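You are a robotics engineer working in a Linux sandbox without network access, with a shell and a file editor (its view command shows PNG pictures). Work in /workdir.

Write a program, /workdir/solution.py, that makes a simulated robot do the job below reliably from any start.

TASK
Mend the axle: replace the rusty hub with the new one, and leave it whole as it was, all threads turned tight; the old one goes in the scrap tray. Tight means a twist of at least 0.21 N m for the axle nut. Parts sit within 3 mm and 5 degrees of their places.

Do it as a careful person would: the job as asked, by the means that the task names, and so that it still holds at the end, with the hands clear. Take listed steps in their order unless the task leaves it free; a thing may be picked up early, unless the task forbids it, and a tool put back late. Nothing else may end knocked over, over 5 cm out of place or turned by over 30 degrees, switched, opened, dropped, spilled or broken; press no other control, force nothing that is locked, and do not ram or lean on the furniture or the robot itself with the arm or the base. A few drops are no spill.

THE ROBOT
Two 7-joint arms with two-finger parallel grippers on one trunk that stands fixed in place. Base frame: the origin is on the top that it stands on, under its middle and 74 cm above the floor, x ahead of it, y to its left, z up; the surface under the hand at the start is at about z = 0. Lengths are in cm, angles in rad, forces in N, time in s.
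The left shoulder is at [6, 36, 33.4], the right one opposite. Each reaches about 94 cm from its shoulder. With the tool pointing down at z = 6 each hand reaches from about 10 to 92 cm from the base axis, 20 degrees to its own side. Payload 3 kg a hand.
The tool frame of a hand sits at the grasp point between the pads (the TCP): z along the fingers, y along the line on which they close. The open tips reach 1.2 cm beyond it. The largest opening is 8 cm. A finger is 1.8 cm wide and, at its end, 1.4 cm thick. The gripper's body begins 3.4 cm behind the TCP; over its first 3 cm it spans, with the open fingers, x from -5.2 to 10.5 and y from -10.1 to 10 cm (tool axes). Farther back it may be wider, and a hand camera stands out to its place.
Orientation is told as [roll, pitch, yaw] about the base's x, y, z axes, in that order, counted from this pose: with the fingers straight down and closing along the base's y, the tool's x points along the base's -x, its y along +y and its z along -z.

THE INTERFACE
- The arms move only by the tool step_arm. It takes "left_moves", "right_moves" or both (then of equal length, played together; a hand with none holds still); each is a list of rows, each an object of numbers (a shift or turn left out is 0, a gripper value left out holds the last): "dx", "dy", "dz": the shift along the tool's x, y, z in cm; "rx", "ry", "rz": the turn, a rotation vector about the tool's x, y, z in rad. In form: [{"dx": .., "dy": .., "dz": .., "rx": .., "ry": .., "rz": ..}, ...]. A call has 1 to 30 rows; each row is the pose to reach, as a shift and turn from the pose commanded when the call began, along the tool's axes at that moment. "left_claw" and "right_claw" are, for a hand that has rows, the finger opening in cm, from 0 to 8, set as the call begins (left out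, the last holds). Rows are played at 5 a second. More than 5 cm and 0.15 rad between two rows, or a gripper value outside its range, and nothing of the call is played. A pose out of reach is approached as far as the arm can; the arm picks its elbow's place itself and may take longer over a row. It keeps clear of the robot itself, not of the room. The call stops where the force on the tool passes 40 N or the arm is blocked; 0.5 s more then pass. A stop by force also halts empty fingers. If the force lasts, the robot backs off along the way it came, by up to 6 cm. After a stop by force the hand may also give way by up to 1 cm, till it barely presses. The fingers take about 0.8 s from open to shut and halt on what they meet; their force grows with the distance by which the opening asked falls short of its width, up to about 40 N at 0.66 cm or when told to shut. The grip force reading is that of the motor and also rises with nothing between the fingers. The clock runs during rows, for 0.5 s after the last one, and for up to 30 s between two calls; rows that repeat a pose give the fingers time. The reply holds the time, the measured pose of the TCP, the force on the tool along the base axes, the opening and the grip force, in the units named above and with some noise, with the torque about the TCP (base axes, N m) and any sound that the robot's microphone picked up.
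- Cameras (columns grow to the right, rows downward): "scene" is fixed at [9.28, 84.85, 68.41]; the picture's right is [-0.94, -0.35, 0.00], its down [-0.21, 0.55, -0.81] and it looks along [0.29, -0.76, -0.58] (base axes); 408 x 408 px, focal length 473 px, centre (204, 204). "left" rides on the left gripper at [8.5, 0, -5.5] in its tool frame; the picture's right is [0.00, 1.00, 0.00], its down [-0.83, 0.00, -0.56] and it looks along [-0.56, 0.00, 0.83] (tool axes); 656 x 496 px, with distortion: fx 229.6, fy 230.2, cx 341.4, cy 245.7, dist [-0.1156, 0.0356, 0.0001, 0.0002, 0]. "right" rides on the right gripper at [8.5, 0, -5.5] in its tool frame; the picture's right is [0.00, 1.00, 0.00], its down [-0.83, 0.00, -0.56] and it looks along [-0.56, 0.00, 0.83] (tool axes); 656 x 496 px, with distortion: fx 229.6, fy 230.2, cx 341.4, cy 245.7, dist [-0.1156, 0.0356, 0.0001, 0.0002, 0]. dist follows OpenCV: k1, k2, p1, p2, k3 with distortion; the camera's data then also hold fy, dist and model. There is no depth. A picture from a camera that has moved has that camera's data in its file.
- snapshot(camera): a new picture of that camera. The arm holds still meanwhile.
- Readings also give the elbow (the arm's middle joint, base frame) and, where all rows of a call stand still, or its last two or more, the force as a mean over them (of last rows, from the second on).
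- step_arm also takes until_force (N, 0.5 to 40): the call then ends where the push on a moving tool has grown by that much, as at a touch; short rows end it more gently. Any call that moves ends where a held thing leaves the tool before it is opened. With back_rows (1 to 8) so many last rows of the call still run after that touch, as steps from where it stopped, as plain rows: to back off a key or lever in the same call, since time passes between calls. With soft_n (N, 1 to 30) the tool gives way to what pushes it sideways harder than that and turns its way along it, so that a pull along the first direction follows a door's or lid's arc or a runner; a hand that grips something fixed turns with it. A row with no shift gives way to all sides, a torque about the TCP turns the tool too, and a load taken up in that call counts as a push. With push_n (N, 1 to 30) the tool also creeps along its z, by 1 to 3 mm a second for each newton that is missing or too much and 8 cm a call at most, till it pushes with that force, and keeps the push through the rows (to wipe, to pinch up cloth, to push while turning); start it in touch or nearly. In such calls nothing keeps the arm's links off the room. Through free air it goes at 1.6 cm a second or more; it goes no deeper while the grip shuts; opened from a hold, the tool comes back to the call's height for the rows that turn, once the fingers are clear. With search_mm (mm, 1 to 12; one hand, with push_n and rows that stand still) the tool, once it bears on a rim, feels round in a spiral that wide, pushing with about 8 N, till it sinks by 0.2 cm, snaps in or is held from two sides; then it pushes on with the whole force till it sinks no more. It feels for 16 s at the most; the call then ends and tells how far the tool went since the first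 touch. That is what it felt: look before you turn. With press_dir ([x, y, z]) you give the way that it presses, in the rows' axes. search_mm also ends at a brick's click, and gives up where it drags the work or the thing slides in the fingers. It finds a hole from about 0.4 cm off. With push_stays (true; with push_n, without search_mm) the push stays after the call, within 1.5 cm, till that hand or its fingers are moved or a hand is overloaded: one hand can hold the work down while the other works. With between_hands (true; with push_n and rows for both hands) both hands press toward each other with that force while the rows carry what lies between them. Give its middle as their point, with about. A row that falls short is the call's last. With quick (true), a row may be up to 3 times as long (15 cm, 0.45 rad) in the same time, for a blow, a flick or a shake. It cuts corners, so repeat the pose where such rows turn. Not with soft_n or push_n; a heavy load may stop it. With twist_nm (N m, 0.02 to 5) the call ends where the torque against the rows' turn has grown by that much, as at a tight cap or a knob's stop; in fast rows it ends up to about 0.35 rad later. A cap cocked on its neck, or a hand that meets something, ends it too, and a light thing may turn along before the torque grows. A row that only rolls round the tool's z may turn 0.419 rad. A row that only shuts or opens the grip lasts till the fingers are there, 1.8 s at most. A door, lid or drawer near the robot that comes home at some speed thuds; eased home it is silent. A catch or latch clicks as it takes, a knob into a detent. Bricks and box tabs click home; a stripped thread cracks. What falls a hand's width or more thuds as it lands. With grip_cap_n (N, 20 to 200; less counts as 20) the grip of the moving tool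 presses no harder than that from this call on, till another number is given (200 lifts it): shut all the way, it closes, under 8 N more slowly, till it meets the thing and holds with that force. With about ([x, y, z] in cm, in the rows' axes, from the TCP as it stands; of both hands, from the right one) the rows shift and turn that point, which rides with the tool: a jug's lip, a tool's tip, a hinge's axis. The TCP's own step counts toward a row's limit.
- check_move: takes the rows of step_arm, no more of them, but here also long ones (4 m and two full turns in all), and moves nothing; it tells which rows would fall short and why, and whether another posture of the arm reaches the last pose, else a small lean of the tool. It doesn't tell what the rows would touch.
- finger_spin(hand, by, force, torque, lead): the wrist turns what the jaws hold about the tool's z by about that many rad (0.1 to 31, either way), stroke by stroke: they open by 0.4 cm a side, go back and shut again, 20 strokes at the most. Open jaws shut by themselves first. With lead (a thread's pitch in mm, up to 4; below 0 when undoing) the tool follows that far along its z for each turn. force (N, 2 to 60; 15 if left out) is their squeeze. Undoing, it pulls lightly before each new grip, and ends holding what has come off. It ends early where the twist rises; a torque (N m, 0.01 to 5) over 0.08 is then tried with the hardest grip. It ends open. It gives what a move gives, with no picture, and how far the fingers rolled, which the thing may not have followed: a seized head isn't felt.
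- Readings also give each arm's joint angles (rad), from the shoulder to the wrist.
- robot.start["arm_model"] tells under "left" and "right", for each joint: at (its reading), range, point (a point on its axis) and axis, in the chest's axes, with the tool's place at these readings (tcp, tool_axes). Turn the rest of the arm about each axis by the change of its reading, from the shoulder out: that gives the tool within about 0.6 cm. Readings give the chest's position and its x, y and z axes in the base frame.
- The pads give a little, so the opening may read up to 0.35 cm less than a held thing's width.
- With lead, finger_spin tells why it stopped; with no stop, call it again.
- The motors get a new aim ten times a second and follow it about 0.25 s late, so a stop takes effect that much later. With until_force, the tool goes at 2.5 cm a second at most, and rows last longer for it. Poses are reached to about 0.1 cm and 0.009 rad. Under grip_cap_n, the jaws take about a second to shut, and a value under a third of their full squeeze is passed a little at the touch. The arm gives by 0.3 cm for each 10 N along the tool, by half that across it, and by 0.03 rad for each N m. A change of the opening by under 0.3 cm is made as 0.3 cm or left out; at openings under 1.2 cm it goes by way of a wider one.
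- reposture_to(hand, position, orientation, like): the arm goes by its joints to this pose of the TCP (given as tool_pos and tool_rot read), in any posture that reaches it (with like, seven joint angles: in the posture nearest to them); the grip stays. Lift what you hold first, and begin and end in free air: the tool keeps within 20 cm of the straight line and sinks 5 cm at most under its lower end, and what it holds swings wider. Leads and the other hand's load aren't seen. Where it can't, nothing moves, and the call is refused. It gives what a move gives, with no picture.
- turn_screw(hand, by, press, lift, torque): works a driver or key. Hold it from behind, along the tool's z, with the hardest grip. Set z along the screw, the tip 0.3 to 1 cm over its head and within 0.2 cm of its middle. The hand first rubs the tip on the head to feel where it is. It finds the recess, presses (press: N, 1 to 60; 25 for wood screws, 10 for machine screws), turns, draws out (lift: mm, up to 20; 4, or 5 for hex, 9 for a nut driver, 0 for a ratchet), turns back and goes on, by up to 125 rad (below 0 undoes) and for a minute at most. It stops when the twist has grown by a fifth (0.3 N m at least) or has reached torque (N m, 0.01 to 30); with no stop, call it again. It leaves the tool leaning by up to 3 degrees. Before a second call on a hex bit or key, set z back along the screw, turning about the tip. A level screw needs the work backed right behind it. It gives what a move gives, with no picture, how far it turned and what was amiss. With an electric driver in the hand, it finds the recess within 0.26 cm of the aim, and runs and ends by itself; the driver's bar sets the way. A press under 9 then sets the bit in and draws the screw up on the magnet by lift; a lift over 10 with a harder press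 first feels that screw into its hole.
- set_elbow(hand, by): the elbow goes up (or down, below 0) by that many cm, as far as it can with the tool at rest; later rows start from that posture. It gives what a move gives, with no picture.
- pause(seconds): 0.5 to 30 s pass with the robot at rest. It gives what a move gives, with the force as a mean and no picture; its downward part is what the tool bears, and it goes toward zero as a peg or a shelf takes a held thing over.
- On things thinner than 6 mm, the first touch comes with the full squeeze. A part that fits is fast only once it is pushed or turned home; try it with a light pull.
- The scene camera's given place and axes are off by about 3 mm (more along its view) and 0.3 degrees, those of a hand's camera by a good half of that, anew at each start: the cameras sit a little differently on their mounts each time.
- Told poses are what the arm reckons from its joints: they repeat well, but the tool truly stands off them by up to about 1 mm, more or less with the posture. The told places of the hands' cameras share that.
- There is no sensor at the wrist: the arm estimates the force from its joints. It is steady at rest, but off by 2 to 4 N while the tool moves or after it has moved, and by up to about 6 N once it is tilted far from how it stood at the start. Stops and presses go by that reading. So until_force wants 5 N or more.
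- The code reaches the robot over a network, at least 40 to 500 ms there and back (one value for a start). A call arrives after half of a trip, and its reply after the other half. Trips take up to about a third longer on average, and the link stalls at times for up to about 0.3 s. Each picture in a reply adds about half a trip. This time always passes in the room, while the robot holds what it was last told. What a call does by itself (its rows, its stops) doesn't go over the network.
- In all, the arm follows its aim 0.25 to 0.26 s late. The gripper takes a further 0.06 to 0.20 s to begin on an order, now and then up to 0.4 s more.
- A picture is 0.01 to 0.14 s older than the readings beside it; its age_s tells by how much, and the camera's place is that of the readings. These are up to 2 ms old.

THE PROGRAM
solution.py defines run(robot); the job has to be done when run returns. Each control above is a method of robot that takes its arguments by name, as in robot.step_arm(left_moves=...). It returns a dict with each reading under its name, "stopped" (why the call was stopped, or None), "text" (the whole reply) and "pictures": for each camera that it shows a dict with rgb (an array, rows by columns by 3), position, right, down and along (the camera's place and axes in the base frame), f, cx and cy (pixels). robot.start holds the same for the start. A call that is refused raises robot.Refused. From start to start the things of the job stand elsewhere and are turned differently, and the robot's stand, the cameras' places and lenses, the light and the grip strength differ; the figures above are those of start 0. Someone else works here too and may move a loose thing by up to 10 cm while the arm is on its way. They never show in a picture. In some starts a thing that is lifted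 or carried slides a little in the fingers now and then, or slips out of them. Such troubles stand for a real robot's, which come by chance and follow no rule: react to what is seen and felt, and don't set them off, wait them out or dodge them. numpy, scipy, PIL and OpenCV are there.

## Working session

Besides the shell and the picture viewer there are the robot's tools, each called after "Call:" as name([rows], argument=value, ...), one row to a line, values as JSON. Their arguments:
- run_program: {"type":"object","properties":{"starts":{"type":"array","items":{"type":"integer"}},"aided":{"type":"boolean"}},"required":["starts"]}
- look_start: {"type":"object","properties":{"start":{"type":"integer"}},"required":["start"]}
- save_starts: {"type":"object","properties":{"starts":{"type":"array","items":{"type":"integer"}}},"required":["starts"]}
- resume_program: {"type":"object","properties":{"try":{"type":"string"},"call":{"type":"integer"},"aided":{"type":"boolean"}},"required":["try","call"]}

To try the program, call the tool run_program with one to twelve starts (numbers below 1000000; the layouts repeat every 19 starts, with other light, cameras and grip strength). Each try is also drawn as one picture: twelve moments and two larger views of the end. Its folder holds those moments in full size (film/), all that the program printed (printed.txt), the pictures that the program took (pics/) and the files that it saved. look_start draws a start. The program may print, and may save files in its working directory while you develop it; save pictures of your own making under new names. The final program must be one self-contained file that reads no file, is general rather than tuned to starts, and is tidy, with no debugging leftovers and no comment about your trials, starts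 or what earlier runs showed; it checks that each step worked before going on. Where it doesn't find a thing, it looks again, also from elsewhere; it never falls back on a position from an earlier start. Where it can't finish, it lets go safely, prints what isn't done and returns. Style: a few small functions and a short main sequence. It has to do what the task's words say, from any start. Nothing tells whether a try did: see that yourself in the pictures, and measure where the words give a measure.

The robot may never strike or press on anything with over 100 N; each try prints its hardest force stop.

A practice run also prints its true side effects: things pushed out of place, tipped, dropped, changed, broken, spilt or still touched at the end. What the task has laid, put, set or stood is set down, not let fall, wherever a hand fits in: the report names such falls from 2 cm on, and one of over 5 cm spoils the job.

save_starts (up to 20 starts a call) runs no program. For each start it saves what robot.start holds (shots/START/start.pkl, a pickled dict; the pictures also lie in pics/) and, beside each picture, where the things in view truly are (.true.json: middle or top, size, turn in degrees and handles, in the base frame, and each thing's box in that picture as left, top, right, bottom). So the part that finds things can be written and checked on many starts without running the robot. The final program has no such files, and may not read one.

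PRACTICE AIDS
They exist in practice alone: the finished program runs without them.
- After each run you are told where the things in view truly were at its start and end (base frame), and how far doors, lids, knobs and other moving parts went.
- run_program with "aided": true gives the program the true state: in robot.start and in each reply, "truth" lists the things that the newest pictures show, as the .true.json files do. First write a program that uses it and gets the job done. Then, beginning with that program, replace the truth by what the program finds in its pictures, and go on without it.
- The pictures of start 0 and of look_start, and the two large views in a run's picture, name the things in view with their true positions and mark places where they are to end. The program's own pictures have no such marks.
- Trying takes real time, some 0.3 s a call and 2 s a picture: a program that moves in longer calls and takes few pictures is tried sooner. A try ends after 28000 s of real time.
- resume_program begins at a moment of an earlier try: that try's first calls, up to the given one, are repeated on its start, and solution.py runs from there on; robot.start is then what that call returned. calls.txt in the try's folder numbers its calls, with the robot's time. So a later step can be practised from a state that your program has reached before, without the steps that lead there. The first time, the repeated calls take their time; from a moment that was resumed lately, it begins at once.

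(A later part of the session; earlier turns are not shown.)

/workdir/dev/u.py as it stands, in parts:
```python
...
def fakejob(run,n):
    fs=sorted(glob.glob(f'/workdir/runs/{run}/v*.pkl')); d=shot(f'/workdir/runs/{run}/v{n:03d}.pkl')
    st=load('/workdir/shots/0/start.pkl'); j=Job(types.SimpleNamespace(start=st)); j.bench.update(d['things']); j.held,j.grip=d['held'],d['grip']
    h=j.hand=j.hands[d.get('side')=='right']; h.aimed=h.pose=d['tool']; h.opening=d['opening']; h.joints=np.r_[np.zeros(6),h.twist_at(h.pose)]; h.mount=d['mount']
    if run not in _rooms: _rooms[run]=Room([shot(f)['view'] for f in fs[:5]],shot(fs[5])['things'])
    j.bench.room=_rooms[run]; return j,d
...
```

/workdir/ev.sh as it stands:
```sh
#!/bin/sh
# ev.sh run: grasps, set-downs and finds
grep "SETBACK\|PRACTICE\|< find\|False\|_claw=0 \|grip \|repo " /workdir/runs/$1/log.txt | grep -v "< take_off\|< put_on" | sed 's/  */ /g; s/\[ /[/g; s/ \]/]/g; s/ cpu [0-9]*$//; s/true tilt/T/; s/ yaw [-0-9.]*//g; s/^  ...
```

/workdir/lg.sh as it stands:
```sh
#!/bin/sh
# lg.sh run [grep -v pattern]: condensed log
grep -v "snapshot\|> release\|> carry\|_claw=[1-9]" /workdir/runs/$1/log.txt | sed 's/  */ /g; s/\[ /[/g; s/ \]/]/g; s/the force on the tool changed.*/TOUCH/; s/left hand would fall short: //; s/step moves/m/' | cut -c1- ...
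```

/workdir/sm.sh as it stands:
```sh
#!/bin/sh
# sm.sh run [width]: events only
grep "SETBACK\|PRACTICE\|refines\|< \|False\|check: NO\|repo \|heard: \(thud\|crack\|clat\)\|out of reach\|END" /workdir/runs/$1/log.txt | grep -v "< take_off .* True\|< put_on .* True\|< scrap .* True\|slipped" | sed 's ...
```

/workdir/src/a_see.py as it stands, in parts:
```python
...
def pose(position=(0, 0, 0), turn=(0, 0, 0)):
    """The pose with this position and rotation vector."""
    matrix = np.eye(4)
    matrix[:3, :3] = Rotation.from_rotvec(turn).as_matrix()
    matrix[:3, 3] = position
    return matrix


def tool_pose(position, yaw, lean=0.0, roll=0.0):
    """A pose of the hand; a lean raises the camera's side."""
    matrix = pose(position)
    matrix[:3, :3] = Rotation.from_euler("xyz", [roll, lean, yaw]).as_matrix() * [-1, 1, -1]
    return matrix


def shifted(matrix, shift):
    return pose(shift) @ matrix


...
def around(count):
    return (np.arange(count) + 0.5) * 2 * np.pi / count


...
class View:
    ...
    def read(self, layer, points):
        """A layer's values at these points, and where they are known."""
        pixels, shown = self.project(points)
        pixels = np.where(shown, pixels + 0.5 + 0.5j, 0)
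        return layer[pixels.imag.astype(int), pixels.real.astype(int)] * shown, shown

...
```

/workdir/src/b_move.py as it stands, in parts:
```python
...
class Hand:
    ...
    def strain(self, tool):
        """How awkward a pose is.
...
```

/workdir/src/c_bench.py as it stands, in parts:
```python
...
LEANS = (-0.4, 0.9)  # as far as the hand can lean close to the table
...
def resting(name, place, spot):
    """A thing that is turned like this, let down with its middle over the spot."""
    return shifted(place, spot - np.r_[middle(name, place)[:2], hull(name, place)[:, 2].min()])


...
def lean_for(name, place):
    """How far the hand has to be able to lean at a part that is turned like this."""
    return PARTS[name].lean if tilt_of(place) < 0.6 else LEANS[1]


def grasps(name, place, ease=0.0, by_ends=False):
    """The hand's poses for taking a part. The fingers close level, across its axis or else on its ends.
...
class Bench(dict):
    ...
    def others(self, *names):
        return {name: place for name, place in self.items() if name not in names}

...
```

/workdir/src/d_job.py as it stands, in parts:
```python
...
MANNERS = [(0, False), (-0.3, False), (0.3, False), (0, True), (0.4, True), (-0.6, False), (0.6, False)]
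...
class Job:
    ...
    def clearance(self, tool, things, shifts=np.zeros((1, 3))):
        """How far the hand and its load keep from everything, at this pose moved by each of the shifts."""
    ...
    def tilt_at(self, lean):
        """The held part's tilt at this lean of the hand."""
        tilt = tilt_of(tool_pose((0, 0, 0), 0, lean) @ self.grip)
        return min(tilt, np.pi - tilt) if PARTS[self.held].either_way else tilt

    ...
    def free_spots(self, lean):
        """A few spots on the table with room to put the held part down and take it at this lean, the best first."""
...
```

View /workdir/v/m.png

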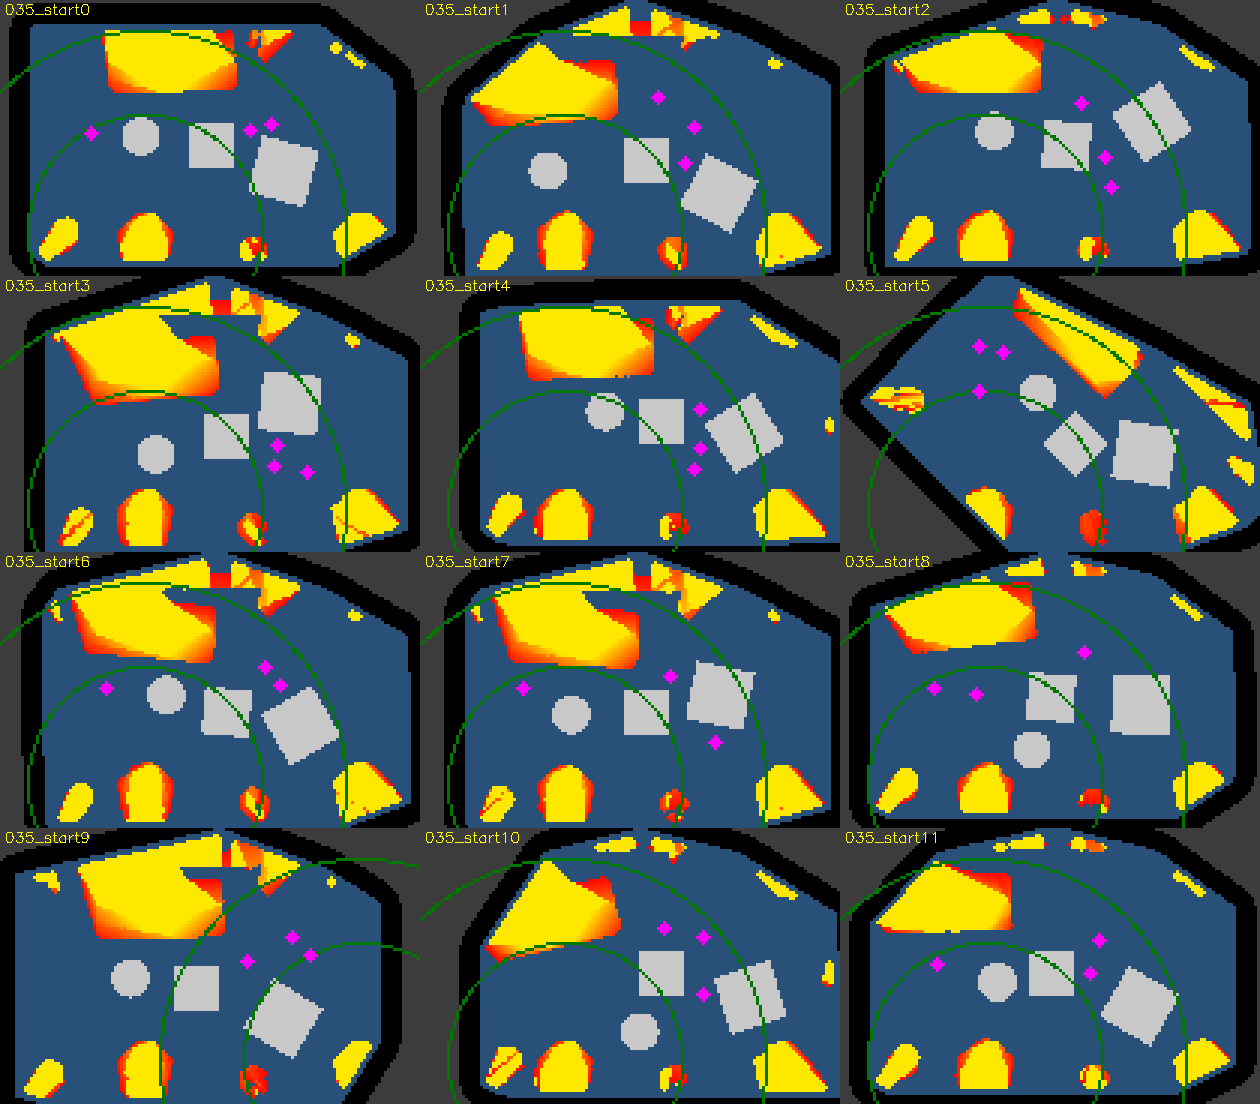

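Call:
run_program(starts=[0,1,2,3,4,5,6,7,8,9,10,11], aided=true)

```text
start 0: the program ran to its end; ended at 1325 s after 565 calls; force stops 0; side effects: none; picture: runs/036_start0/film.png
truly, at the start (base frame, cm): new hub middle [38.3, 37.5, 2.6], turned 101.0 degrees; dust cap middle [35.0, 14.0, 13.7], turned -90.0 degrees; rusty hub middle [35.0, 14.0, 8.8], turned -90.0 degrees; scrap tray top [26.4, -10.0, 0.4], turned -105.0 degrees; wheel hub leaflet middle [62.7, 27.0, 13.3], turned -88.0 degrees
truly, at the end (base frame, cm): new hub middle [38.3, 37.5, 2.6], turned 101.0 degrees; thrust spacer middle [35.0, 14.0, 11.9], turned -90.0 degrees; axle nut middle [46.6, -18.0, 0.7], turned -88.0 degrees; dust cap middle [47.1, -3.8, 2.2], turned -148.0 degrees; rusty hub middle [35.0, 14.0, 8.8], turned -90.0 degrees; scrap tray middle [26.4, -10.0, 1.8], turned -105.0 degrees; rust loosener can middle [68.0, -29.0, 11.0], turned -110.0 degrees; brake cleaner can middle [69.0, -38.0, 9.8], turned -78.0 degrees
cap 0 from 180 to 0 138s
cap 1 from 90 to 0 71s
nut 0 from 90 to 0 215s
nut 1 from 90 to 0 224s
nut 2 from 0 to 0 20s
nut 3 from 180 to 0 123s

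start 1: the program ran to its end; ended at 1144 s after 565 calls; force stops 0; side effects: none; picture: runs/036_start1/film.png
truly, at the start (base frame, cm): new hub middle [26.6, 41.8, 2.6], turned -60.0 degrees; dust cap middle [30.0, 9.0, 13.7], turned -90.0 degrees; rusty hub middle [30.0, 9.0, 8.8], turned -90.0 degrees; wheel hub leaflet middle [52.1, 39.7, 13.3], turned -86.0 degrees
truly, at the end (base frame, cm): new hub middle [26.6, 41.8, 2.6], turned -60.0 degrees; thrust spacer middle [30.0, 9.0, 11.9], turned -90.0 degrees; axle nut middle [45.9, -4.2, 0.7], turned 100.0 degrees; dust cap middle [40.9, -6.3, 2.2], turned 85.0 degrees; rusty hub middle [30.0, 9.0, 8.8], turned -90.0 degrees; rust loosener can middle [63.0, -34.0, 11.0], turned -110.0 degrees; scrap tray middle [19.1, -15.2, 1.8], turned -118.0 degrees
cap 0 from 180 to 0 95s
cap 1 from 180 to 0 86s
nut: it slipped out of the fingers
nut: it slipped out of the fingers
nut 0 from 90 to 0 349s
nut 1 from 90 to 0 80s
nut 2 from 0 to 0 17s
nut 3 FAILED it is no longer there

start 2: the program ran to its end; ended at 1282 s after 634 calls; force stops 0; side effects: none; picture: runs/036_start2/film.png
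truly, at the start (base frame, cm): new hub middle [39.6, 33.0, 2.6], turned -24.0 degrees; dust cap middle [35.0, 9.0, 13.7], turned -90.0 degrees; rusty hub middle [35.0, 9.0, 8.8], turned -90.0 degrees; scrap tray top [42.3, -19.9, 0.4], turned -56.0 degrees; wheel hub leaflet middle [62.2, 38.3, 13.3], turned -91.0 degrees; scrap tray middle [42.3, -19.9, 1.8], turned -56.0 degrees; rust loosener can middle [68.0, -34.0, 11.0], turned -110.0 degrees
truly, at the end (base frame, cm): new hub middle [39.6, 33.0, 2.6], turned -24.0 degrees; axle nut middle [23.5, 4.1, 0.7], turned 150.0 degrees; dust cap middle [52.2, 2.1, 2.2], turned 96.0 degrees; rusty hub middle [35.0, 9.0, 8.8], turned -90.0 degrees; scrap tray top [42.3, -19.9, 0.4], turned -56.0 degrees
cap: it is no longer there
cap 0 from 90 to 0 85s
cap 1 from 180 to 0 169s
nut 0 from 0 to 0 20s
nut 1 from 0 to 0 17s
nut: no hand can get at it
nut: no hand can get at it
nut: no hand can get at it
nut: no hand can get at it
nut: no hand can get at it
nut: no hand can get at it
nut: no hand can get at it
nut: no hand can get at it
nut: no hand can get at it
nut: no hand can get at it
nut 2 FAILED it did not work in several tries

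start 3: the program ran to its end; ended at 277 s after 171 calls; force stops 0; side effects: none; picture: runs/036_start3/film.png
truly, at the start (base frame, cm): new hub middle [24.3, 32.6, 2.6], turned -122.0 degrees; dust cap middle [30.0, 9.0, 13.7], turned -90.0 degrees; rusty hub middle [30.0, 9.0, 8.8], turned -90.0 degrees; scrap tray top [41.4, -12.5, 0.4], turned -96.0 degrees; wheel hub leaflet middle [52.3, 32.8, 13.3], turned -85.0 degrees; scrap tray middle [41.4, -12.5, 1.8], turned -96.0 degrees; rust loosener can middle [63.0, -34.0, 11.0], turned -110.0 degrees
truly, at the end (base frame, cm): new hub middle [24.3, 32.6, 2.6], turned -122.0 degrees; thrust spacer middle [30.0, 9.0, 11.9], turned -90.0 degrees; axle nut middle [30.0, 9.0, 13.0], turned -90.0 degrees; dust cap middle [10.2, -13.0, 2.2], turned 68.0 degrees; rusty hub middle [30.0, 9.0, 8.8], turned -90.0 degrees; scrap tray top [41.4, -12.5, 0.4], turned -96.0 degrees; wheel hub leaflet middle [52.3, 32.8, 13.3], turned -85.0 degrees; washer fluid pitcher middle [2.1, 55.0, 7.5], turned -85.0 degrees
cap 0 FAILED the arm did not get there

start 4: the program ran to its end; ended at 1115 s after 542 calls; force stops 0; side effects: none; picture: runs/036_start4/film.png
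truly, at the start (base frame, cm): new hub middle [38.5, 22.7, 2.6], turned 46.0 degrees; dust cap middle [35.0, 4.0, 13.7], turned -90.0 degrees; rusty hub middle [35.0, 4.0, 8.8], turned -90.0 degrees; rust loosener can middle [68.0, -39.0, 11.0], turned -110.0 degrees; wheel hub leaflet middle [59.4, 27.6, 13.3], turned -88.0 degrees; brake cleaner can middle [69.0, -48.0, 9.8], turned -78.0 degrees; oil bottle middle [68.0, -69.0, 11.2], turned -82.0 degrees
truly, at the end (base frame, cm): new hub middle [38.5, 22.7, 2.6], turned 46.0 degrees; thrust spacer middle [35.0, 4.0, 11.9], turned -89.0 degrees; axle nut middle [50.1, -4.0, 0.7], turned -116.0 degrees; dust cap middle [46.7, -11.8, 2.2], turned -45.0 degrees; rusty hub middle [35.0, 4.0, 8.8], turned -89.0 degrees; scrap tray top [31.2, -23.8, 0.4], turned -58.0 degrees; scrap tray middle [31.2, -23.8, 1.8], turned -58.0 degrees; wheel hub leaflet middle [59.4, 27.6, 13.3], turned -88.0 degrees; rust loosener can middle [68.0, -39.0, 11.0], turned -110.0 degrees
cap 0 from 180 to 0 141s
cap: the fingers did not get hold of it
cap: it is no longer there
cap 1 from 180 to 0 281s
nut: no hand can get at it
nut 0 from 0 to 0 230s
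nut 1 FAILED the hand met something

start 5: the program ran to its end; ended at 687 s after 319 calls; force stops 0; side effects: none; picture: runs/036_start5/film.png
truly, at the start (base frame, cm): new hub middle [44.6, 18.3, 2.6], turned -105.0 degrees; dust cap middle [27.6, 6.4, 13.7], turned -135.0 degrees; rusty hub middle [27.6, 6.4, 8.8], turned -135.0 degrees; scrap tray top [24.2, -17.2, 0.4], turned -100.0 degrees; wheel hub leaflet middle [63.6, 4.7, 13.3], turned -133.0 degrees; washer fluid pitcher middle [40.3, 58.7, 7.5], turned -130.0 degrees
truly, at the end (base frame, cm): new hub middle [44.6, 18.3, 2.6], turned -105.0 degrees; thrust spacer middle [27.6, 6.4, 11.9], turned -135.0 degrees; axle nut middle [56.9, 38.6, 0.7], turned -48.0 degrees; dust cap middle [44.7, 32.9, 2.2], turned -52.0 degrees; rusty hub middle [27.6, 6.4, 8.8], turned -135.0 degrees; washer fluid pitcher middle [40.3, 58.7, 7.5], turned -130.0 degrees; rust loosener can middle [20.5, -47.4, 11.0], turned -155.0 degrees; wheel hub leaflet middle [63.6, 4.7, 13.3], turned -133.0 degrees; brake cleaner can middle [14.9, -54.4, 9.8], turned -123.0 degrees
cap 0 from 180 to 0 90s
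cap 1 from 90 to 0 187s
nut 0 from 0 to 0 14s
nut 1 FAILED it slipped out of the fingers

start 6: the program ran to its end; ended at 904 s after 430 calls; force stops 0; side effects: none; picture: runs/036_start6/film.png
truly, at the start (base frame, cm): new hub middle [35.5, 29.2, 2.6], turned -89.0 degrees; dust cap middle [30.0, 9.0, 13.7], turned -90.0 degrees; rusty hub middle [30.0, 9.0, 8.8], turned -90.0 degrees; scrap tray top [25.2, -15.8, 0.4], turned -60.0 degrees; rust loosener can middle [63.0, -34.0, 11.0], turned -110.0 degrees; wheel hub leaflet middle [57.4, 33.7, 13.3], turned -96.0 degrees; brake cleaner can middle [64.0, -43.0, 9.8], turned -78.0 degrees; scrap tray middle [25.2, -15.8, 1.8], turned -60.0 degrees
truly, at the end (base frame, cm): new hub middle [35.5, 29.2, 2.6], turned -89.0 degrees; thrust spacer middle [30.0, 9.0, 11.9], turned -90.0 degrees; axle nut middle [50.1, 4.8, 0.7], turned 99.0 degrees; dust cap middle [42.4, 5.3, 2.2], turned -173.0 degrees; rusty hub middle [30.0, 9.0, 8.8], turned -90.0 degrees; scrap tray top [25.2, -15.8, 0.4], turned -60.0 degrees; wheel hub leaflet middle [57.4, 33.7, 13.3], turned -96.0 degrees; scrap tray middle [25.2, -15.8, 1.8], turned -60.0 degrees; rust loosener can middle [63.0, -34.0, 11.0], turned -110.0 degrees
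cap 0 from 90 to 0 109s
cap 1 from 180 to 0 155s
nut 0 from 0 to 0 104s
nut 1 from 0 to 0 16s
nut 2 from 0 to 0 18s
nut 3 FAILED the fingers met something

start 7: the program ran to its end; ended at 652 s after 388 calls; force stops 1, the hardest at 58 N; side effects: none; picture: runs/036_start7/film.png
truly, at the start (base frame, cm): new hub middle [29.5, 34.3, 2.6], turned 39.0 degrees; dust cap middle [30.0, 9.0, 13.7], turned -90.0 degrees; rusty hub middle [30.0, 9.0, 8.8], turned -90.0 degrees; scrap tray top [35.9, -15.4, 0.4], turned -102.0 degrees; wheel hub leaflet middle [55.4, 32.7, 13.3], turned -94.0 degrees; rust loosener can middle [63.0, -34.0, 11.0], turned -110.0 degrees; scrap tray middle [35.9, -15.4, 1.8], turned -102.0 degrees; brake cleaner can middle [64.0, -43.0, 9.8], turned -78.0 degrees
truly, at the end (base frame, cm): new hub middle [29.5, 34.3, 2.6], turned 39.0 degrees; thrust spacer middle [30.0, 9.0, 11.8], turned -89.0 degrees; axle nut middle [30.0, 9.0, 13.0], turned -88.0 degrees; dust cap middle [46.5, -3.0, 2.4], turned 148.0 degrees; rusty hub middle [30.0, 9.0, 8.8], turned -89.0 degrees; scrap tray top [35.9, -15.4, 0.4], turned -102.0 degrees; scrap tray middle [35.9, -15.4, 1.8], turned -102.0 degrees; rust loosener can middle [63.0, -34.0, 11.0], turned -110.0 degrees; wheel hub leaflet middle [55.4, 32.7, 13.3], turned -94.0 degrees
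cap: the arm was stopped (stopped in row 3 (right hand): the arm was blocked (arm near the robot's body); the commanded pose is now the measured one)
cap: the arm did not get there
cap: it is no longer there
cap: it is no longer there
cap: the fingers met something
cap: the hand cannot get to its place
cap: the hand cannot get to its place
cap 0 FAILED it did not work in several tries

start 8: the program ran to its end; ended at 1234 s after 691 calls; force stops 0; side effects: none; picture: runs/036_start8/film.png
truly, at the start (base frame, cm): new hub middle [17.5, 20.6, 2.6], turned 36.0 degrees; dust cap middle [35.0, 14.0, 13.7], turned -90.0 degrees; rusty hub middle [35.0, 14.0, 8.8], turned -90.0 degrees; wheel hub leaflet middle [61.5, 40.9, 13.3], turned -83.0 degrees; rust loosener can middle [68.0, -29.0, 11.0], turned -110.0 degrees
truly, at the end (base frame, cm): new hub middle [17.5, 20.6, 2.6], turned 36.0 degrees; thrust spacer middle [35.0, 14.0, 11.9], turned -90.0 degrees; axle nut middle [36.3, 59.9, 0.7], turned 147.0 degrees; dust cap middle [51.7, 5.0, 2.2], turned -151.0 degrees; rusty hub middle [35.0, 14.0, 8.8], turned -90.0 degrees; scrap tray top [32.5, -15.8, 0.4], turned -91.0 degrees; washer fluid pitcher middle [7.1, 60.0, 7.5], turned -85.0 degrees; wheel hub leaflet middle [66.0, 37.5, 13.3], turned -87.0 degrees
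cap 0 from 180 to 0 125s
cap 1 from 90 to 0 147s
nut: the arm did not get there
nut 0 from 0 to 0 134s
nut: the fingers did not get hold of it
nut 1 from 0 to 0 121s
nut: the arm did not get there
nut 2 from 0 to 0 123s
nut 3 from 180 to 0 105s

start 9: the program ran to its end; ended at 951 s after 524 calls; force stops 0; side effects: none; picture: runs/036_start9/film.png
truly, at the start (base frame, cm): new hub middle [33.5, 40.9, 2.6], turned 100.0 degrees; dust cap middle [30.0, 19.0, 13.7], turned -90.0 degrees; rusty hub middle [30.0, 19.0, 8.8], turned -90.0 degrees; scrap tray top [19.9, -10.1, 0.4], turned -121.0 degrees; wheel hub leaflet middle [56.3, 30.8, 13.3], turned -89.0 degrees; rust loosener can middle [63.0, -24.0, 11.0], turned -110.0 degrees
truly, at the end (base frame, cm): new hub middle [33.5, 40.9, 2.6], turned 100.0 degrees; thrust spacer middle [30.0, 19.0, 11.9], turned -90.0 degrees; axle nut middle [47.4, -14.2, 0.7], turned -165.0 degrees; dust cap middle [38.9, 2.2, 2.2], turned 27.0 degrees; rusty hub middle [30.0, 19.0, 8.8], turned -90.0 degrees; scrap tray top [19.9, -10.1, 0.4], turned -121.0 degrees; rust loosener can middle [63.0, -23.9, 11.0], turned -113.0 degrees; brake cleaner can middle [64.0, -33.0, 9.8], turned -78.0 degrees; scrap tray middle [19.9, -10.1, 1.8], turned -121.0 degrees
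cap 0 from 180 to 0 111s
cap 1 from 180 to 0 81s
nut 0 from 90 to 0 57s
nut 1 from 90 to 0 251s
nut 2 from 0 to 0 14s
nut 3 from 0 to 0 16s

start 10: the program ran to its end; ended at 916 s after 423 calls; force stops 0; side effects: none; picture: runs/036_start10/film.png
truly, at the start (base frame, cm): new hub middle [15.7, 11.3, 2.6], turned 114.0 degrees; dust cap middle [35.0, 4.0, 13.7], turned -90.0 degrees; rusty hub middle [35.0, 4.0, 8.8], turned -90.0 degrees; scrap tray top [27.1, -25.7, 0.4], turned -72.0 degrees; rust loosener can middle [68.0, -39.0, 11.0], turned -110.0 degrees; brake cleaner can middle [69.0, -48.0, 9.8], turned -78.0 degrees; wheel hub leaflet middle [53.1, 39.7, 13.3], turned -76.0 degrees; oil bottle middle [68.0, -69.0, 11.2], turned -82.0 degrees
truly, at the end (base frame, cm): new hub middle [15.7, 11.3, 2.6], turned 114.0 degrees; dust cap middle [44.0, -11.8, 2.2], turned -133.0 degrees; rusty hub middle [35.0, 4.0, 8.8], turned -90.0 degrees; scrap tray top [27.1, -25.7, 0.4], turned -72.0 degrees; scrap tray middle [27.1, -25.7, 1.8], turned -72.0 degrees
cap 0 from 180 to 0 96s
cap 1 from 180 to 0 98s
nut 0 from 180 to 0 184s
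nut 1 FAILED the arm did not get there

start 11: the program ran to its end; ended at 1088 s after 487 calls; force stops 0; side effects: none; picture: runs/036_start11/film.png
truly, at the start (base frame, cm): new hub middle [32.0, 32.1, 2.6], turned 7.0 degrees; dust cap middle [35.0, 14.0, 13.7], turned -90.0 degrees; rusty hub middle [35.0, 14.0, 8.8], turned -90.0 degrees; wheel hub leaflet middle [58.5, 48.4, 13.3], turned -89.0 degrees; rust loosener can middle [68.0, -29.0, 11.0], turned -110.0 degrees
truly, at the end (base frame, cm): new hub middle [32.0, 32.1, 2.6], turned 7.0 degrees; thrust spacer middle [35.0, 14.0, 11.9], turned -90.0 degrees; axle nut middle [52.8, 7.8, 0.7], turned -86.0 degrees; dust cap middle [42.8, -2.8, 2.2], turned -114.0 degrees; rusty hub middle [35.0, 14.0, 8.8], turned -90.0 degrees; wheel hub leaflet middle [58.5, 48.4, 13.3], turned -89.0 degrees; rust loosener can middle [68.0, -29.0, 11.0], turned -110.0 degrees
cap 0 from 90 to 0 77s
cap 1 from 180 to 0 102s
nut 0 from 0 to 0 19s
nut 1 from 180 to 0 104s
nut 2 from 0 to 0 21s
nut 3 from 90 to 0 282s
```

```bash
cd /workdir; for s in 2 3 7 10; do echo "=== $s"; ./sm.sh 036_start$s 150 | tail -22; done
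```

```text
=== 2
467 SETBACK no hand can get at it
487 refines [23.5 4. 0.] => 0.90 [23.4 4.1 0.65] 3
487 < find nut None at [23.4 4.1 0.65] tilt 180 ERR [-0.1 -0. -0.05] T 180
496 check: NO right  the arm would meet the robot's body; short by 1.6 cm and 0.087 rad; no clear post
501 SETBACK no hand can get at it
521 refines [23.5 4. 0.] => 0.90 [23.4 4.1 0.68] 3
521 < find nut None at [23.4 4.1 0.68] tilt 180 ERR [-0.1 -0. -0.02] T 180
529 check: NO right  the arm would meet the robot's body; short by 1.7 cm and 0.087 rad; no clear post
534 SETBACK no hand can get at it
554 refines [23.5 4. 0.] => 0.89 [23.4 4.1 0.68] 3
554 < find nut None at [23.4 4.1 0.68] tilt 180 ERR [-0.1 -0. -0.02] T 180
562 check: NO right  joint 7 at its end (1 is at the shoulder); short by 2.2 cm and 0.995 rad; no c
567 SETBACK no hand can get at it
587 refines [23.5 4. 0.] => 0.90 [23.4 4.1 0.66] 3
587 < find nut None at [23.4 4.1 0.66] tilt 180 ERR [-0.1 0. -0.04] T 180
595 check: NO right  joint 7 at its end (1 is at the shoulder); short by 2.2 cm and 0.977 rad; no c
600 SETBACK no hand can get at it
620 refines [23.5 4. 0.] => 0.88 [23.4 4.09 0.68] 3
620 < find nut None at [23.4 4.09 0.68] tilt 180 ERR [-0.1 -0.01 -0.02] T 180
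628 check: NO right  joint 7 at its end (1 is at the shoulder); short by 2.2 cm and 0.995 rad; no c
633 SETBACK no hand can get at it
634 END cpu 95.800805479
=== 3
55 DROP cap [19.49 -9.04 9.28]
80 check: NO right  joint 7 at its end (1 is at the shoulder); short by 5.8 cm and 2.409 rad; another po
122 refines [28.53 31.4 2.57] => 0.00 3
127 check: NO right  joint 2, 7 at its end (1 is at the shoulder); short by 0.2 cm and 0.663 rad; another
136 refines [33. -47.5 0.] => 0.16 [31.69 -50.06 2.02] 3
162 refines [28.19 28.06 2.57] => 0.05 [27.36 28.56 4.74] 3
170 stepR moves=21 [23.73 26.65 19.82] [-0.01 -0. 1.31] F [0. 0. -0.] op 7.99 q [0.9 0.5 0.5 1.8 -0.3 0.9 0.2] right hand out of reach, approached as 
170 SETBACK the arm did not get there
171 stepR moves=5 [23.73 26.63 19.89] [-0.01 0. 1.32] F [0. 0. -1.] op 7.99 right hand out of reach, approached as far as the arm can: r 
171 END cpu 36.664698466
=== 7
233 SETBACK it is no longer there
250 refines [20. -4. 0.] => 0.56 [20.45 -4.96 2.37] 3
250 < find cap None at [20.45 -4.96 2.37] tilt 90 ERR [-0.15 -0.16 -0.03] T 90
256 check: NO right  the arm would meet the robot's body; short by 2.9 cm and 1.274 rad; another postu
288 refines [40.5 3. 0.] => 0.75 [40.4 2.8 2.29] 3
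288 < find cap None at [40.4 2.8 2.29] tilt 180 ERR [-0. -0.1 0.09] T 180
288 < take_off cap False at [40.4 2.8 2.29] tilt 180 ERR [-0. -0.1 0.09] T 180
300 SETBACK the fingers met something
318 check: NO left  the arm would meet the robot's body; short by 0.7 cm and 0.75 rad; another posture of
327 measure cap False m=0.00 at [16.02 -5.42 2.14] tilt 180 ERR [2.82 -0.52 -0.06] T 180
343 refines [13. -5. 0.] => 0.66 [13.13 -5.01 2.37] 3
343 < find cap None at [13.13 -5.01 2.37] tilt 180 ERR [-0.07 -0.11 0.17] T 180
343 < take_off cap False at [13.13 -5.01 2.37] tilt 180 ERR [-0.07 -0.11 0.17] T 180
344 check: NO right  joint 5, 6 at its end (1 is at the shoulder); short by 0.2 cm and 0.611 rad; another
362 < take_off cap False at [46.04 -2.64 2.29] tilt 90 ERR [-0.06 0.06 -0.11] T 90
369 check: NO right  joint 2, 7 at its end (1 is at the shoulder); short by 1.7 cm and 0.785 rad; a
380 SETBACK the hand cannot get to its place
382 check: NO left  the arm would meet the robot's body; short by 0.7 cm and 0.035 rad; no clear posture 
382 SETBACK the hand cannot get to its place
384 check: NO left  the arm would meet the robot's body; short by 0.7 cm and 0.035 rad; no clear posture 
384 SETBACK the hand cannot get to its place
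388 END cpu 52.139759635
=== 10
177 grip cap False e=0.10 change [0. 0. 0. 0. 0. 0.] at [42.52 -11.98 4.18] tilt 16 ERR [0.12 0.02 -0.52] T 16
194 refines [44. -12. 0.] => 0.81 [43.99 -11.77 2.08] 3
194 < find cap None at [43.99 -11.77 2.08] tilt 0 ERR [-0.01 0.03 -0.12] T 0
229 DROP nut [55. -1.01 8.93]
244 refines [57. 7.5 0.] => 0.89 [56.84 7.18 0.65] 3
244 < find nut None at [56.84 7.18 0.65] tilt 180 ERR [-0.06 0.08 -0.05] T 180
263 < take_off nut False at [51.96 2.94 1.56] tilt 90 ERR [0.06 -0.06 0.06] T 90
297 grip nut False e=0.00 change [0. 0. 0. 0. 0. 0.] at [52. 3.52 3.03] tilt 90 ERR [-0.4 -0.18 0.33] T 90
302 < take_off nut False at [52.06 3.73 1.8] tilt 90 ERR [-0.24 0.03 0.3] T 90
333 refines [53.5 -0.5 0.] => 1.00 [53.21 -0.37 0.63] 3
333 < find nut None at [53.21 -0.37 0.63] tilt 0 ERR [-0.09 0.03 -0.07] T 0
344 step moves=11 [54.93 -0.88 9.38] [0. 0.97 -1.06] F [2. -5. 3.] op 2.94 left hand out of reach, approached as far as the arm can: ro 
344 DROP nut [54.93 -0.88 9.38]
359 refines [50.5 9. 0.] => 0.69 [50.6 9.2 1.42] 3
374 refines [15.5 17. 0.] => 0.27 [16.1 15.39 4.31] 3
384 refines [19.09 15.46 2.83] => 0.44 [17.95 16.1 1.59] 3
411 refines [19.5 -36. 0.] => 0.31 [21.85 -36.47 1.72] 2
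421 step moves=24 [20.12 -25.37 18.79] [0. 0. -1.84] F [3. 0. -1.] op 7.99 q [0.8 0.5 0.6 1.9 -0.4 0.9 -0.3] left hand out of reach, approached as far
422 step moves=14 [20.13 -25.37 18.76] [0. 0. -1.85] F [2. 0. -1.] op 7.99 q [0.8 0.5 0.6 1.9 -0.4 0.9 -0.3] left hand out of reach, approached as far
422 SETBACK the arm did not get there
423 step moves=5 [20.13 -25.37 18.77] [0. 0. -1.85] F [3. 0. -1.] op 7.99 left hand out of reach, approached as far as the arm can: ro 
423 END cpu 73.973391084
```

```bash
cd /workdir && ./lg.sh 036_start2 190 | awk '/SETBACK/{n++} n<1' | tail -32; ls runs/036_start2/v*.pkl | tr '\n' ' ' | sed 's/runs.036_start2.v//g; s/.pkl//g' | cut -c200-420
```

```text
 38 63.8 > set_down cap 
 40 69.2 m=18 [51.39 2.51 4.12] [-0. 0.01 -0.98] F [0. 2. -0.] op 4.59 q [0.5 0.6 0.2 2.1 -0.2 0.5 -0.2] 
 41 69.2 grip cap True e=0.80 change [0. -0.03 0.02 -0. 0. -0.] at [51.38 2.45 3.53] yaw -12 tilt 1 ERR [0.08 -0.05 -0.07] true tilt 0 yaw -98.0
 42 70.8 m=2 [51.44 2.6 3.89] [-0. 0.01 -0.98] F [-2. 0. -0.] op 4.59 
 43 73.5 m=14 force=8 [51.51 2.52 2.69] [-0. 0. -0.99] F [-0. 2. 1.] op 4.59 q [0.5 0.6 0.2 2.1 -0.2 0.4 -0.2] TOUCH
 45 76.1 m=4 [51.45 2.61 7.71] [-0. 0. -0.99] F [1. 1. 1.] op 6.19 
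 45 76.1 > check cap 
 46 76.1 measure cap True m=0.77 at [51.54 2.45 2.06] yaw -11 tilt 0 ERR [0.04 -0.05 -0.14] true tilt 0 yaw -98.0
 46 76.1 < take_off cap True at [51.54 2.45 2.06] yaw -11 tilt 0 ERR [0.04 -0.05 -0.14] true tilt 0 yaw -98.0 cpu 12
 46 76.1 > take cap at [51.54 2.45 2.06] yaw -11 tilt 0 ERR [0.04 -0.05 -0.14] true tilt 0 yaw -98.0
 49 79.0 m=2 [51.5 2.42 7.43] [-0. 0. -0.99] F [1. 1. 0.] op 7.5 
 50 79.0 measure cap True m=0.75 at [51.53 2.42 2.06] yaw -11 tilt 0 ERR [0.03 -0.08 -0.14] true tilt 0 yaw -98.0
 51 82.6 m=12 force=8 [51.53 2.43 2.55] [-0. 0. -0.99] F [-1. -1. -0.] op 7.5 
 52 82.6 measure cap True m=0.76 at [51.52 2.45 2.13] yaw -11 tilt 0 ERR [0.02 -0.05 -0.07] true tilt 0 yaw -98.0
 53 84.9 m=1 _claw=0 [51.53 2.43 2.56] [-0. 0. -0.99] F [-1. -1. 0.] op 4.59 
 54 86.0 m=2 [51.54 2.46 4.14] [-0. 0. -0.98] F [-1. 2. -1.] op 4.59 
 55 92.5 m=24 [22.52 -6.53 8.27] [0. 0. -1.29] F [-0. 2. -0.] op 4.59 q [0.8 0.3 0.4 2.5 -0.3 0.4 0.1] 
 56 95.4 m=11 [22.46 -6.56 8.32] [0.01 1.19 -1.28] F [0. 6. -3.] op 4.59 
 56 95.4 PRACTICE DROP cap [22.46 -6.56 8.32]
 58 98.9 m=7 [22.47 -6.5 12.33] [0.01 0.5 -1.28] F [-0. 4. -1.] op 7.0 
 58 98.9 > find cap 
 61 102.2 m=6 [23.38 -8.89 26.03] [-0. 0.59 -1.2] F [-1. 2. -2.] op 7.98 
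 64 107.7 m=16 [19.03 -9.87 11.93] [0. 0. 0.49] F [-1. 2. -1.] op 7.98 q [1. 0.2 0.3 2.5 -0.1 0.5 1.9] 
 65 109.0 m=3 force=8 [19.01 -9.87 11.47] [0. 0. 0.49] F [1. 1. 0.] op 7.98 
 68 114.7 m=22 [23.87 -4.19 11.46] [-0. 0. -1.92] F [-1. 2. -2.] op 7.98 q [0.5 0.1 0.6 2.6 -0.2 0.4 -0.6] 
 71 118.6 m=13 [26.41 -8.71 11.45] [-0. 0. 2.97] F [-1. 0. -1.] op 7.98 q [0.4 0.3 0.7 2.4 -0.4 0.5 -1.9] 
 72 118.6 refines [22.5 -8. 0.] 0.42/90 0.38/90 0.33/90 0.33/90 0.32/0 0.35/14 0.29/17 0.30/15 => 0.55 [23.01 -7.94 2.23] 3
 72 118.6 < find cap None at [23.01 -7.94 2.23] yaw 9 tilt 90 ERR [-0.09 -0.04 -0.17] true tilt 90 yaw -166.0 cpu 18
 72 118.6 > take_off cap 
 72 118.6 > take cap at [23.01 -7.94 2.23] yaw 9 tilt 90 ERR [-0.09 -0.04 -0.17] true tilt 90 yaw -166.0
 75 128.0 m=19 [23.04 -8.04 7.76] [-0.01 0.9 -1.42] F [-0. 4. 1.] op 7.5 q [1. 0.7 0.3 1.7 -0.3 1.6 0.] 
 76 128.0 measure cap False m=0.16 at [23.01 -7.94 2.23] yaw 9 tilt 90 ERR [-0.09 -0.04 -0.17] true tilt 90 yaw -166.0
 217 223 226 237 242 246 248 259 262 265 268 272 274 284 287 290 293 299 301 311 314 318 321 338 343 346 349 354 376 379 382 387 409 412 415 420 443 446 449 454 476 479 482 487 510 513 516 521 543 546 549 554 576 579 582 
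```

```bash
cd /workdir && ./ev.sh 036_start7 150; ./lg.sh 036_start7 230 | grep -B7 -A3 "SETBACK the arm was\|SETBACK the fingers met" ; ./lg.sh 036_start7 230 | tail -28 | head -22
```

```text
36 GRASP [30.04 8.94 14.25] [0. -0. -0.77] op 4.51 
41 grip cap True e=0.82 at [46.02 -1.53 3.62] tilt 0 ERR [0.02 -0.13 -0.08] T 0
54 GRASP [46. -1.41 2.76] [0. 0. -1.38] op 4.55 
57 PRACTICE DROP cap [20.03 -11.45 9.3]
91 < find cap [20.71 -17.62 2.26] tilt 180 ERR [0.01 -0.02 0.06] T 180
109 GRASPR [20.63 -17.7 2.88] [-0.01 0.6 2.36] op 4.62 
114 grip cap True e=0.74 at [22.03 -4. 4.52] tilt 123 ERR [-0.17 -0.1 0.12] T 123
118 SETBACK the arm was stopped (stopped in row 3 (right hand): the arm was blocked (arm near the robot's body); the commanded pose is now the measure
124 SETBACK the arm did not get there
127 measure cap False m=0.13 at [20.99 -5.31 3.01] tilt 122 ERR [0.39 -0.51 0.61] T 90
203 < find cap [20.48 -4.96 2.39] tilt 90 ERR [-0.12 -0.16 -0.01] T 90
217 measure cap False m=0.00 at [20.58 -5.36 2.33] tilt 90 ERR [-0.02 -0.56 -0.07] T 90
217 SETBACK it is no longer there
233 measure cap False m=0.12 at [20.66 -5.93 2.86] tilt 90 ERR [0.06 -1.13 0.46] T 90
233 SETBACK it is no longer there
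250 < find cap [20.45 -4.96 2.37] tilt 90 ERR [-0.15 -0.16 -0.03] T 90
266 GRASPR [20.5 -4.95 2.45] [-0. 0.3 0.36] op 4.55 
271 grip cap True e=0.81 at [46.12 -1.41 4.86] tilt 48 ERR [0.22 -0.11 0.06] T 49
288 < find cap [40.4 2.8 2.29] tilt 180 ERR [-0. -0.1 0.09] T 180
300 SETBACK the fingers met something
316 GRASP [40.43 2.78 2.81] [-0.01 0.6 -0.79] op 4.62 
322 grip cap True e=0.82 at [15.98 -5.59 4.43] tilt 122 ERR [0.08 0.01 0.13] T 123
327 measure cap False m=0.00 at [16.02 -5.42 2.14] tilt 180 ERR [2.82 -0.52 -0.06] T 180
343 < find cap [13.13 -5.01 2.37] tilt 180 ERR [-0.07 -0.11 0.17] T 180
352 GRASPR [13.16 -5. 2.88] [-0.01 0.9 -0.4] op 4.55 
357 grip cap True e=0.42 at [45.98 -1.45 4.3] tilt 105 ERR [-0.12 -0.25 0.1] T 106
378 GRASP [46.06 -2.84 2.52] [-0. -0.1 -2.14] op 4.58 
380 SETBACK the hand cannot get to its place
382 SETBACK the hand cannot get to its place
384 SETBACK the hand cannot get to its place
110 211.6 > set_down cap 
112 218.8 stepR moves=22 [21.65 -4.06 4.72] [0. -0.4 0.2] F [-0. 1. -1.] op 4.62 q [2.1 0.4 -0.5 2.8 0.9 -0.2 0.5] 
113 219.8 set_R by=20 [21.65 -4.06 4.72] [0. -0.4 0.2] F [0. 1. -1.] op 4.62 q [2.1 0.4 -0.5 2.8 0.9 -0.2 0.5] 
114 219.8 grip cap True e=0.74 change [0. -0.01 0.03 0. -0. 0.] at [22.03 -4. 4.52] yaw -107 tilt 123 ERR [-0.17 -0.1 0.12] true tilt 123 yaw 28.0
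115 221.4 stepR moves=2 [21.62 -4.07 4.31] [0. -0.4 0.19] F [2. 2. -2.] op 4.62 
116 223.7 stepR moves=14 force=8 [21.59 -4.11 3.22] [0. -0.4 0.19] F [1. 2. 0.] op 4.62 q [1.9 0.5 -0.4 2.8 0.9 -0.3 0.6] TOUCH
118 225.9 stepR moves=4 [21.74 -3.99 4.63] [0. -0.4 0.19] F [0. 2. -1.] op 6.19 the arm was blocked (arm near the robot's body); the command
118 225.9 SETBACK the arm was stopped (stopped in row 3 (right hand): the arm was blocked (arm near the robot's body); the commanded pose is now the measured one)
118 225.9 > recover cap 
120 228.6 stepR moves=4 [21.76 -4.01 9.11] [0. -0.4 0.19] F [0. 1. -1.] op 7.8 
120 228.6 > check cap 
--
293 477.6 stepR moves=2 [31.98 -59.96 48.03] [-0. -0. -0.7] F [0. 1. -1.] op 7.46 
295 483.5 m=24 [45.19 11.8 26.87] [0. 0.52 -1.25] F [-1. -2. -2.] op 7.49 q [0.1 0.1 0.6 2.1 -0.3 1.4 -0.4] 
296 486.1 m=9 [40.44 2.82 7.56] [0. 0.6 -1.57] F [-2. -1. -3.] op 7.49 
297 487.6 set_ by=20 [40.4 2.79 7.58] [0. 0.6 -1.57] F [-1. -2. -3.] op 7.49 q [0.7 0.5 0.2 2.1 -0.5 1.1 -0.3] 
298 487.6 measure cap True m=0.69 at [40.42 2.73 2.42] yaw -0 tilt 180 ERR [0.02 -0.17 0.22] true tilt 180 yaw 143.0
299 489.2 m=2 [40.43 2.82 7.75] [0. 0.6 -1.57] F [-2. -2. -2.] op 7.49 
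300 491.3 m=12 force=8 [40.45 2.71 5.68] [-0.01 0.6 -1.58] F [0. -4. -1.] op 7.49 TOUCH
300 491.3 SETBACK the fingers met something
300 491.3 > recover cap 
302 493.5 m=2 [40.46 2.82 7.66] [-0. 0.6 -1.57] F [-2. -2. -2.] op 7.98 
302 493.5 > check cap 
367 616.8 m=2 [31.99 59.97 48.] [0. -0. 0.7] F [-1. -0. -2.] op 7.49 
369 617.9 check: NO right hand would fall short: row 5, 6, 7, 8 (row 5: joint 2, 7 at its end (1 is at the shoulder); short by 1.7 cm and 0.785 rad; a
370 619.3 stepR moves=2 [32.05 -59.99 48.] [-0. -0. -0.7] F [2. 1. -2.] op 7.46 
372 625.2 m=24 [52.7 16.75 32.35] [0. -0.07 -1.45] F [-1. -1. -0.] op 7.49 q [-0.1 -0.2 0.5 2.3 0.2 1. -1.2] 
373 628.8 m=14 [46.06 -2.66 7.84] [-0. -0.1 -2.16] F [-1. 0. 0.] op 7.49 q [0.2 0.5 0.5 2.2 -0.3 0.5 -1.2] 
374 628.8 measure cap True m=0.41 at [46.01 -2.86 2.47] yaw 148 tilt 90 ERR [-0.09 -0.16 0.07] true tilt 90 yaw 148.0
375 630.3 m=2 [46. -2.86 7.99] [-0. -0.1 -2.14] F [-0. 0. 0.] op 7.49 
376 633.9 m=14 force=8 [46.05 -2.85 2.51] [-0. -0.1 -2.14] F [-1. -0. 0.] op 7.49 q [0.3 0.7 0.4 2.1 -0.4 0.4 -1.1] 
377 633.9 measure cap True m=0.62 at [46.03 -2.84 2.49] yaw 148 tilt 90 ERR [-0.07 -0.14 0.09] true tilt 90 yaw 148.0
378 636.1 m=1 _claw=0 [46.06 -2.84 2.52] [-0. -0.1 -2.14] F [-1. -0. 0.] op 4.58 
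379 637.2 m=2 [46.05 -2.8 4.01] [-0. -0.1 -2.14] F [-0. 0. -1.] op 4.58 
379 637.2 > set_down cap 
380 637.2 check: NO row 2, 3 (row 2: the arm would meet the robot's body; short by 0.7 cm and 0.035 rad; no clear posture 
380 637.2 SETBACK the hand cannot get to its place
380 637.2 > recover cap 
381 639.3 m=2 [46.06 -2.84 5.52] [-0. -0.1 -2.14] F [-0. 0. -1.] op 4.58 
381 639.3 > set_down cap 
382 639.3 check: NO row 2, 3 (row 2: the arm would meet the robot's body; short by 0.7 cm and 0.035 rad; no clear posture 
382 639.3 SETBACK the hand cannot get to its place
382 639.3 > recover cap 
383 641.4 m=2 [46.01 -2.83 7.02] [-0. -0.1 -2.14] F [-2. -1. -2.] op 4.58 
383 641.4 > set_down cap 
```

```bash
cd /workdir && cat > dev/t40.py <<'EOF'
exec(open('/workdir/dev/u.py').read())
j,d=fakejob('036_start7',377); h=j.hand; name='cap'; j.held=name; j.grip=np.linalg.inv(h.pose)@j.bench[name]; h.opening=4.58
lean = min(np.linspace(*LEANS, 131), key=lambda lean: j.tilt_at(lean) + 0.1 * abs(lean)); print(lean,j.tilt_at(lean))
for spot in j.free_spots(lean_for(name, pose(turn=(j.tilt_at(lean), 0, 0)))):
    tools=[resting(name, tool_pose(spot, yaw, lean) @ j.grip, spot)@np.linalg.inv(j.grip) for yaw in around(16)]
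    print(spot, tools[0][2,3], np.array([j.clearance(t,j.bench.others(name))[0] for t in tools]).round(1))
j,d=fakejob('036_start2',582); j.bench['nut']=shifted(pose((23.4,4.1,1.36),(np.pi,0,0)),np.zeros(3))@pose(turn=(0,0,np.radians(-150)))
for h in j.hands:
    j.hand=h; h.opening=6.3; h.joints=np.zeros(7)
    for m in MANNERS+[(-.9,False)]:
        g=grasps('nut',j.bench['nut'],*m); print(h.side,m,np.array([j.clearance(t,j.bench.others('nut'))[0] for t in g]).round(1),np.array([h.strain(t) for t in g]).round(1))
EOF
python3 dev/t40.py; ./ev.sh 036_start2 130 | tail -32 | head -16
```

```text
0.9 0.5708002679084512
[44.5 -1.   0. ] 3.112644615408276 [-4.8 -7.  -7.  -5.8 -4.  -5.  -4.8 -4.4 -2.1 -1.4 -1.4 -1.4 -1.4 -1.4 -2.5 -6.7]
[20. -8.  0.] 3.112644615408276 [-1.4 -1.8 -2.5 -1.  -0.3 -1.5 -5.1 -5.8 -6.7 -0.6 -2.9 -1.4 -0.9 -1.3 -1.4 -1. ]
[ 51.5 -15.    0. ] 3.112644615408276 [-7.  -7.  -3.7 -3.7 -1.4 -1.4 -1.4 -1.4 -1.4 -1.3 -1.4 -1.2 -2.3 -6.3 -5.5 -7. ]
[ 19.5 -16.    0. ] 3.112644615408276 [-1.3 -1.4 -2.7 -4.  -4.9 -2.8 -4.8 -4.4  0.5 -5.9 -7.  -7.  -3.  -1.4 -1.4 -1.4]
left (0, False) [-3.7 -1.7 -5.9 -2.2 -2.2 -4.5] [5.9 7.1 8.2 4.8 0.  0.8]
left (-0.3, False) [-3.4 -1.4 -1.6 -2.9 -2.7 -3.4] [6.2 7.9 5.1 2.4 0.  0.8]
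left (0.3, False) [-3.7 -1.7 -5.9 -2.2 -2.2 -4.5] [5.9 7.1 8.2 4.8 0.  0.8]
left (0, True) [-3.7 -1.7 -5.9 -2.2 -2.2 -4.5] [5.9 7.1 8.2 4.8 0.  0.8]
left (0.4, True) [-3.7 -1.7 -5.9 -2.2 -2.2 -4.5] [5.9 7.1 8.2 4.8 0.  0.8]
left (-0.6, False) [-1.6 -2.4 -1.6 -1.1 -2.8 -1.1] [5.6 6.3 3.3 0.7 0.  0.8]
left (0.6, False) [-3.7 -1.7 -5.9 -2.2 -2.2 -4.5] [5.9 7.1 8.2 4.8 0.  0.8]
left (-0.9, False) [-1.  -2.4 -1.5 -1.5 -2.4  0.2] [4.7 3.7 2.5 1.8 1.1 1.8]
right (0, False) [-3.7 -1.7 -5.9 -0.2 -2.2 -4.5] [0.1 5.4 8.7 7.1 6.5 0.8]
right (-0.3, False) [-3.4 -1.4 -3.6 -0.2 -2.7 -3.4] [0.1 3.4 6.  6.4 6.2 0.8]
right (0.3, False) [-3.7 -1.7 -5.9 -0.2 -2.2 -4.5] [0.1 5.4 8.7 7.1 6.5 0.8]
right (0, True) [-3.7 -1.7 -5.9 -0.2 -2.2 -4.5] [0.1 5.4 8.7 7.1 6.5 0.8]
right (0.4, True) [-3.7 -1.7 -5.9 -0.2 -2.2 -4.5] [0.1 5.4 8.7 7.1 6.5 0.8]
right (-0.6, False) [-1.6 -2.4 -1.6 -1.1 -2.8 -1.1] [0.1 1.  3.1 4.7 5.5 0.8]
right (0.6, False) [-3.7 -1.7 -5.9 -0.2 -2.2 -4.5] [0.1 5.4 8.7 7.1 6.5 0.8]
right (-0.9, False) [-1.  -2.4 -1.5 -1.5 -2.4  0.2] [0.6 1.2 1.9 2.8 4.5 1.3]
217 < find cap [52.14 2.07 2.1] tilt 0 ERR [-0.06 -0.03 -0.1] T 0
231 GRASP [35.02 8.98 14.63] [0. 0.01 1.07] op 2.94 
237 grip nut True e=0.82 at [24.02 -7.04 2.22] tilt 0 ERR [0.02 0.06 0.02] T 1
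249 GRASP [24.03 -7.12 1.45] [0. -0. -1.36] op 2.94 
253 PRACTICE DROP nut [22.54 -6.51 8.79]
268 < find nut [24.96 -5.87 0.63] tilt 0 ERR [0.06 -0.07 -0.07] T 0
275 GRASP [24.96 -5.85 1.45] [-0. 0. -1.67] op 2.94 
278 PRACTICE DROP nut [22.46 -6.48 7.99]
293 < find nut [18.95 7.71 0.62] tilt 0 ERR [0.05 -0.09 -0.08] T 0
302 GRASP [18.96 7.72 1.39] [0. 0. -0.61] op 2.97 
305 PRACTICE DROP nut [22.49 -6.45 7.79]
321 < find nut [23.52 4.07 0.67] tilt 180 ERR [0.02 -0.03 -0.03] T 180
335 SETBACK no hand can get at it
338 measure nut False m=0.00 at [23.52 4.07 0.67] tilt 180 ERR [0.02 -0.03 -0.03] T 180
354 < find nut [23.39 4.1 0.68] tilt 180 ERR [-0.11 -0. -0.02] T 180
367 SETBACK no hand can get at it
```

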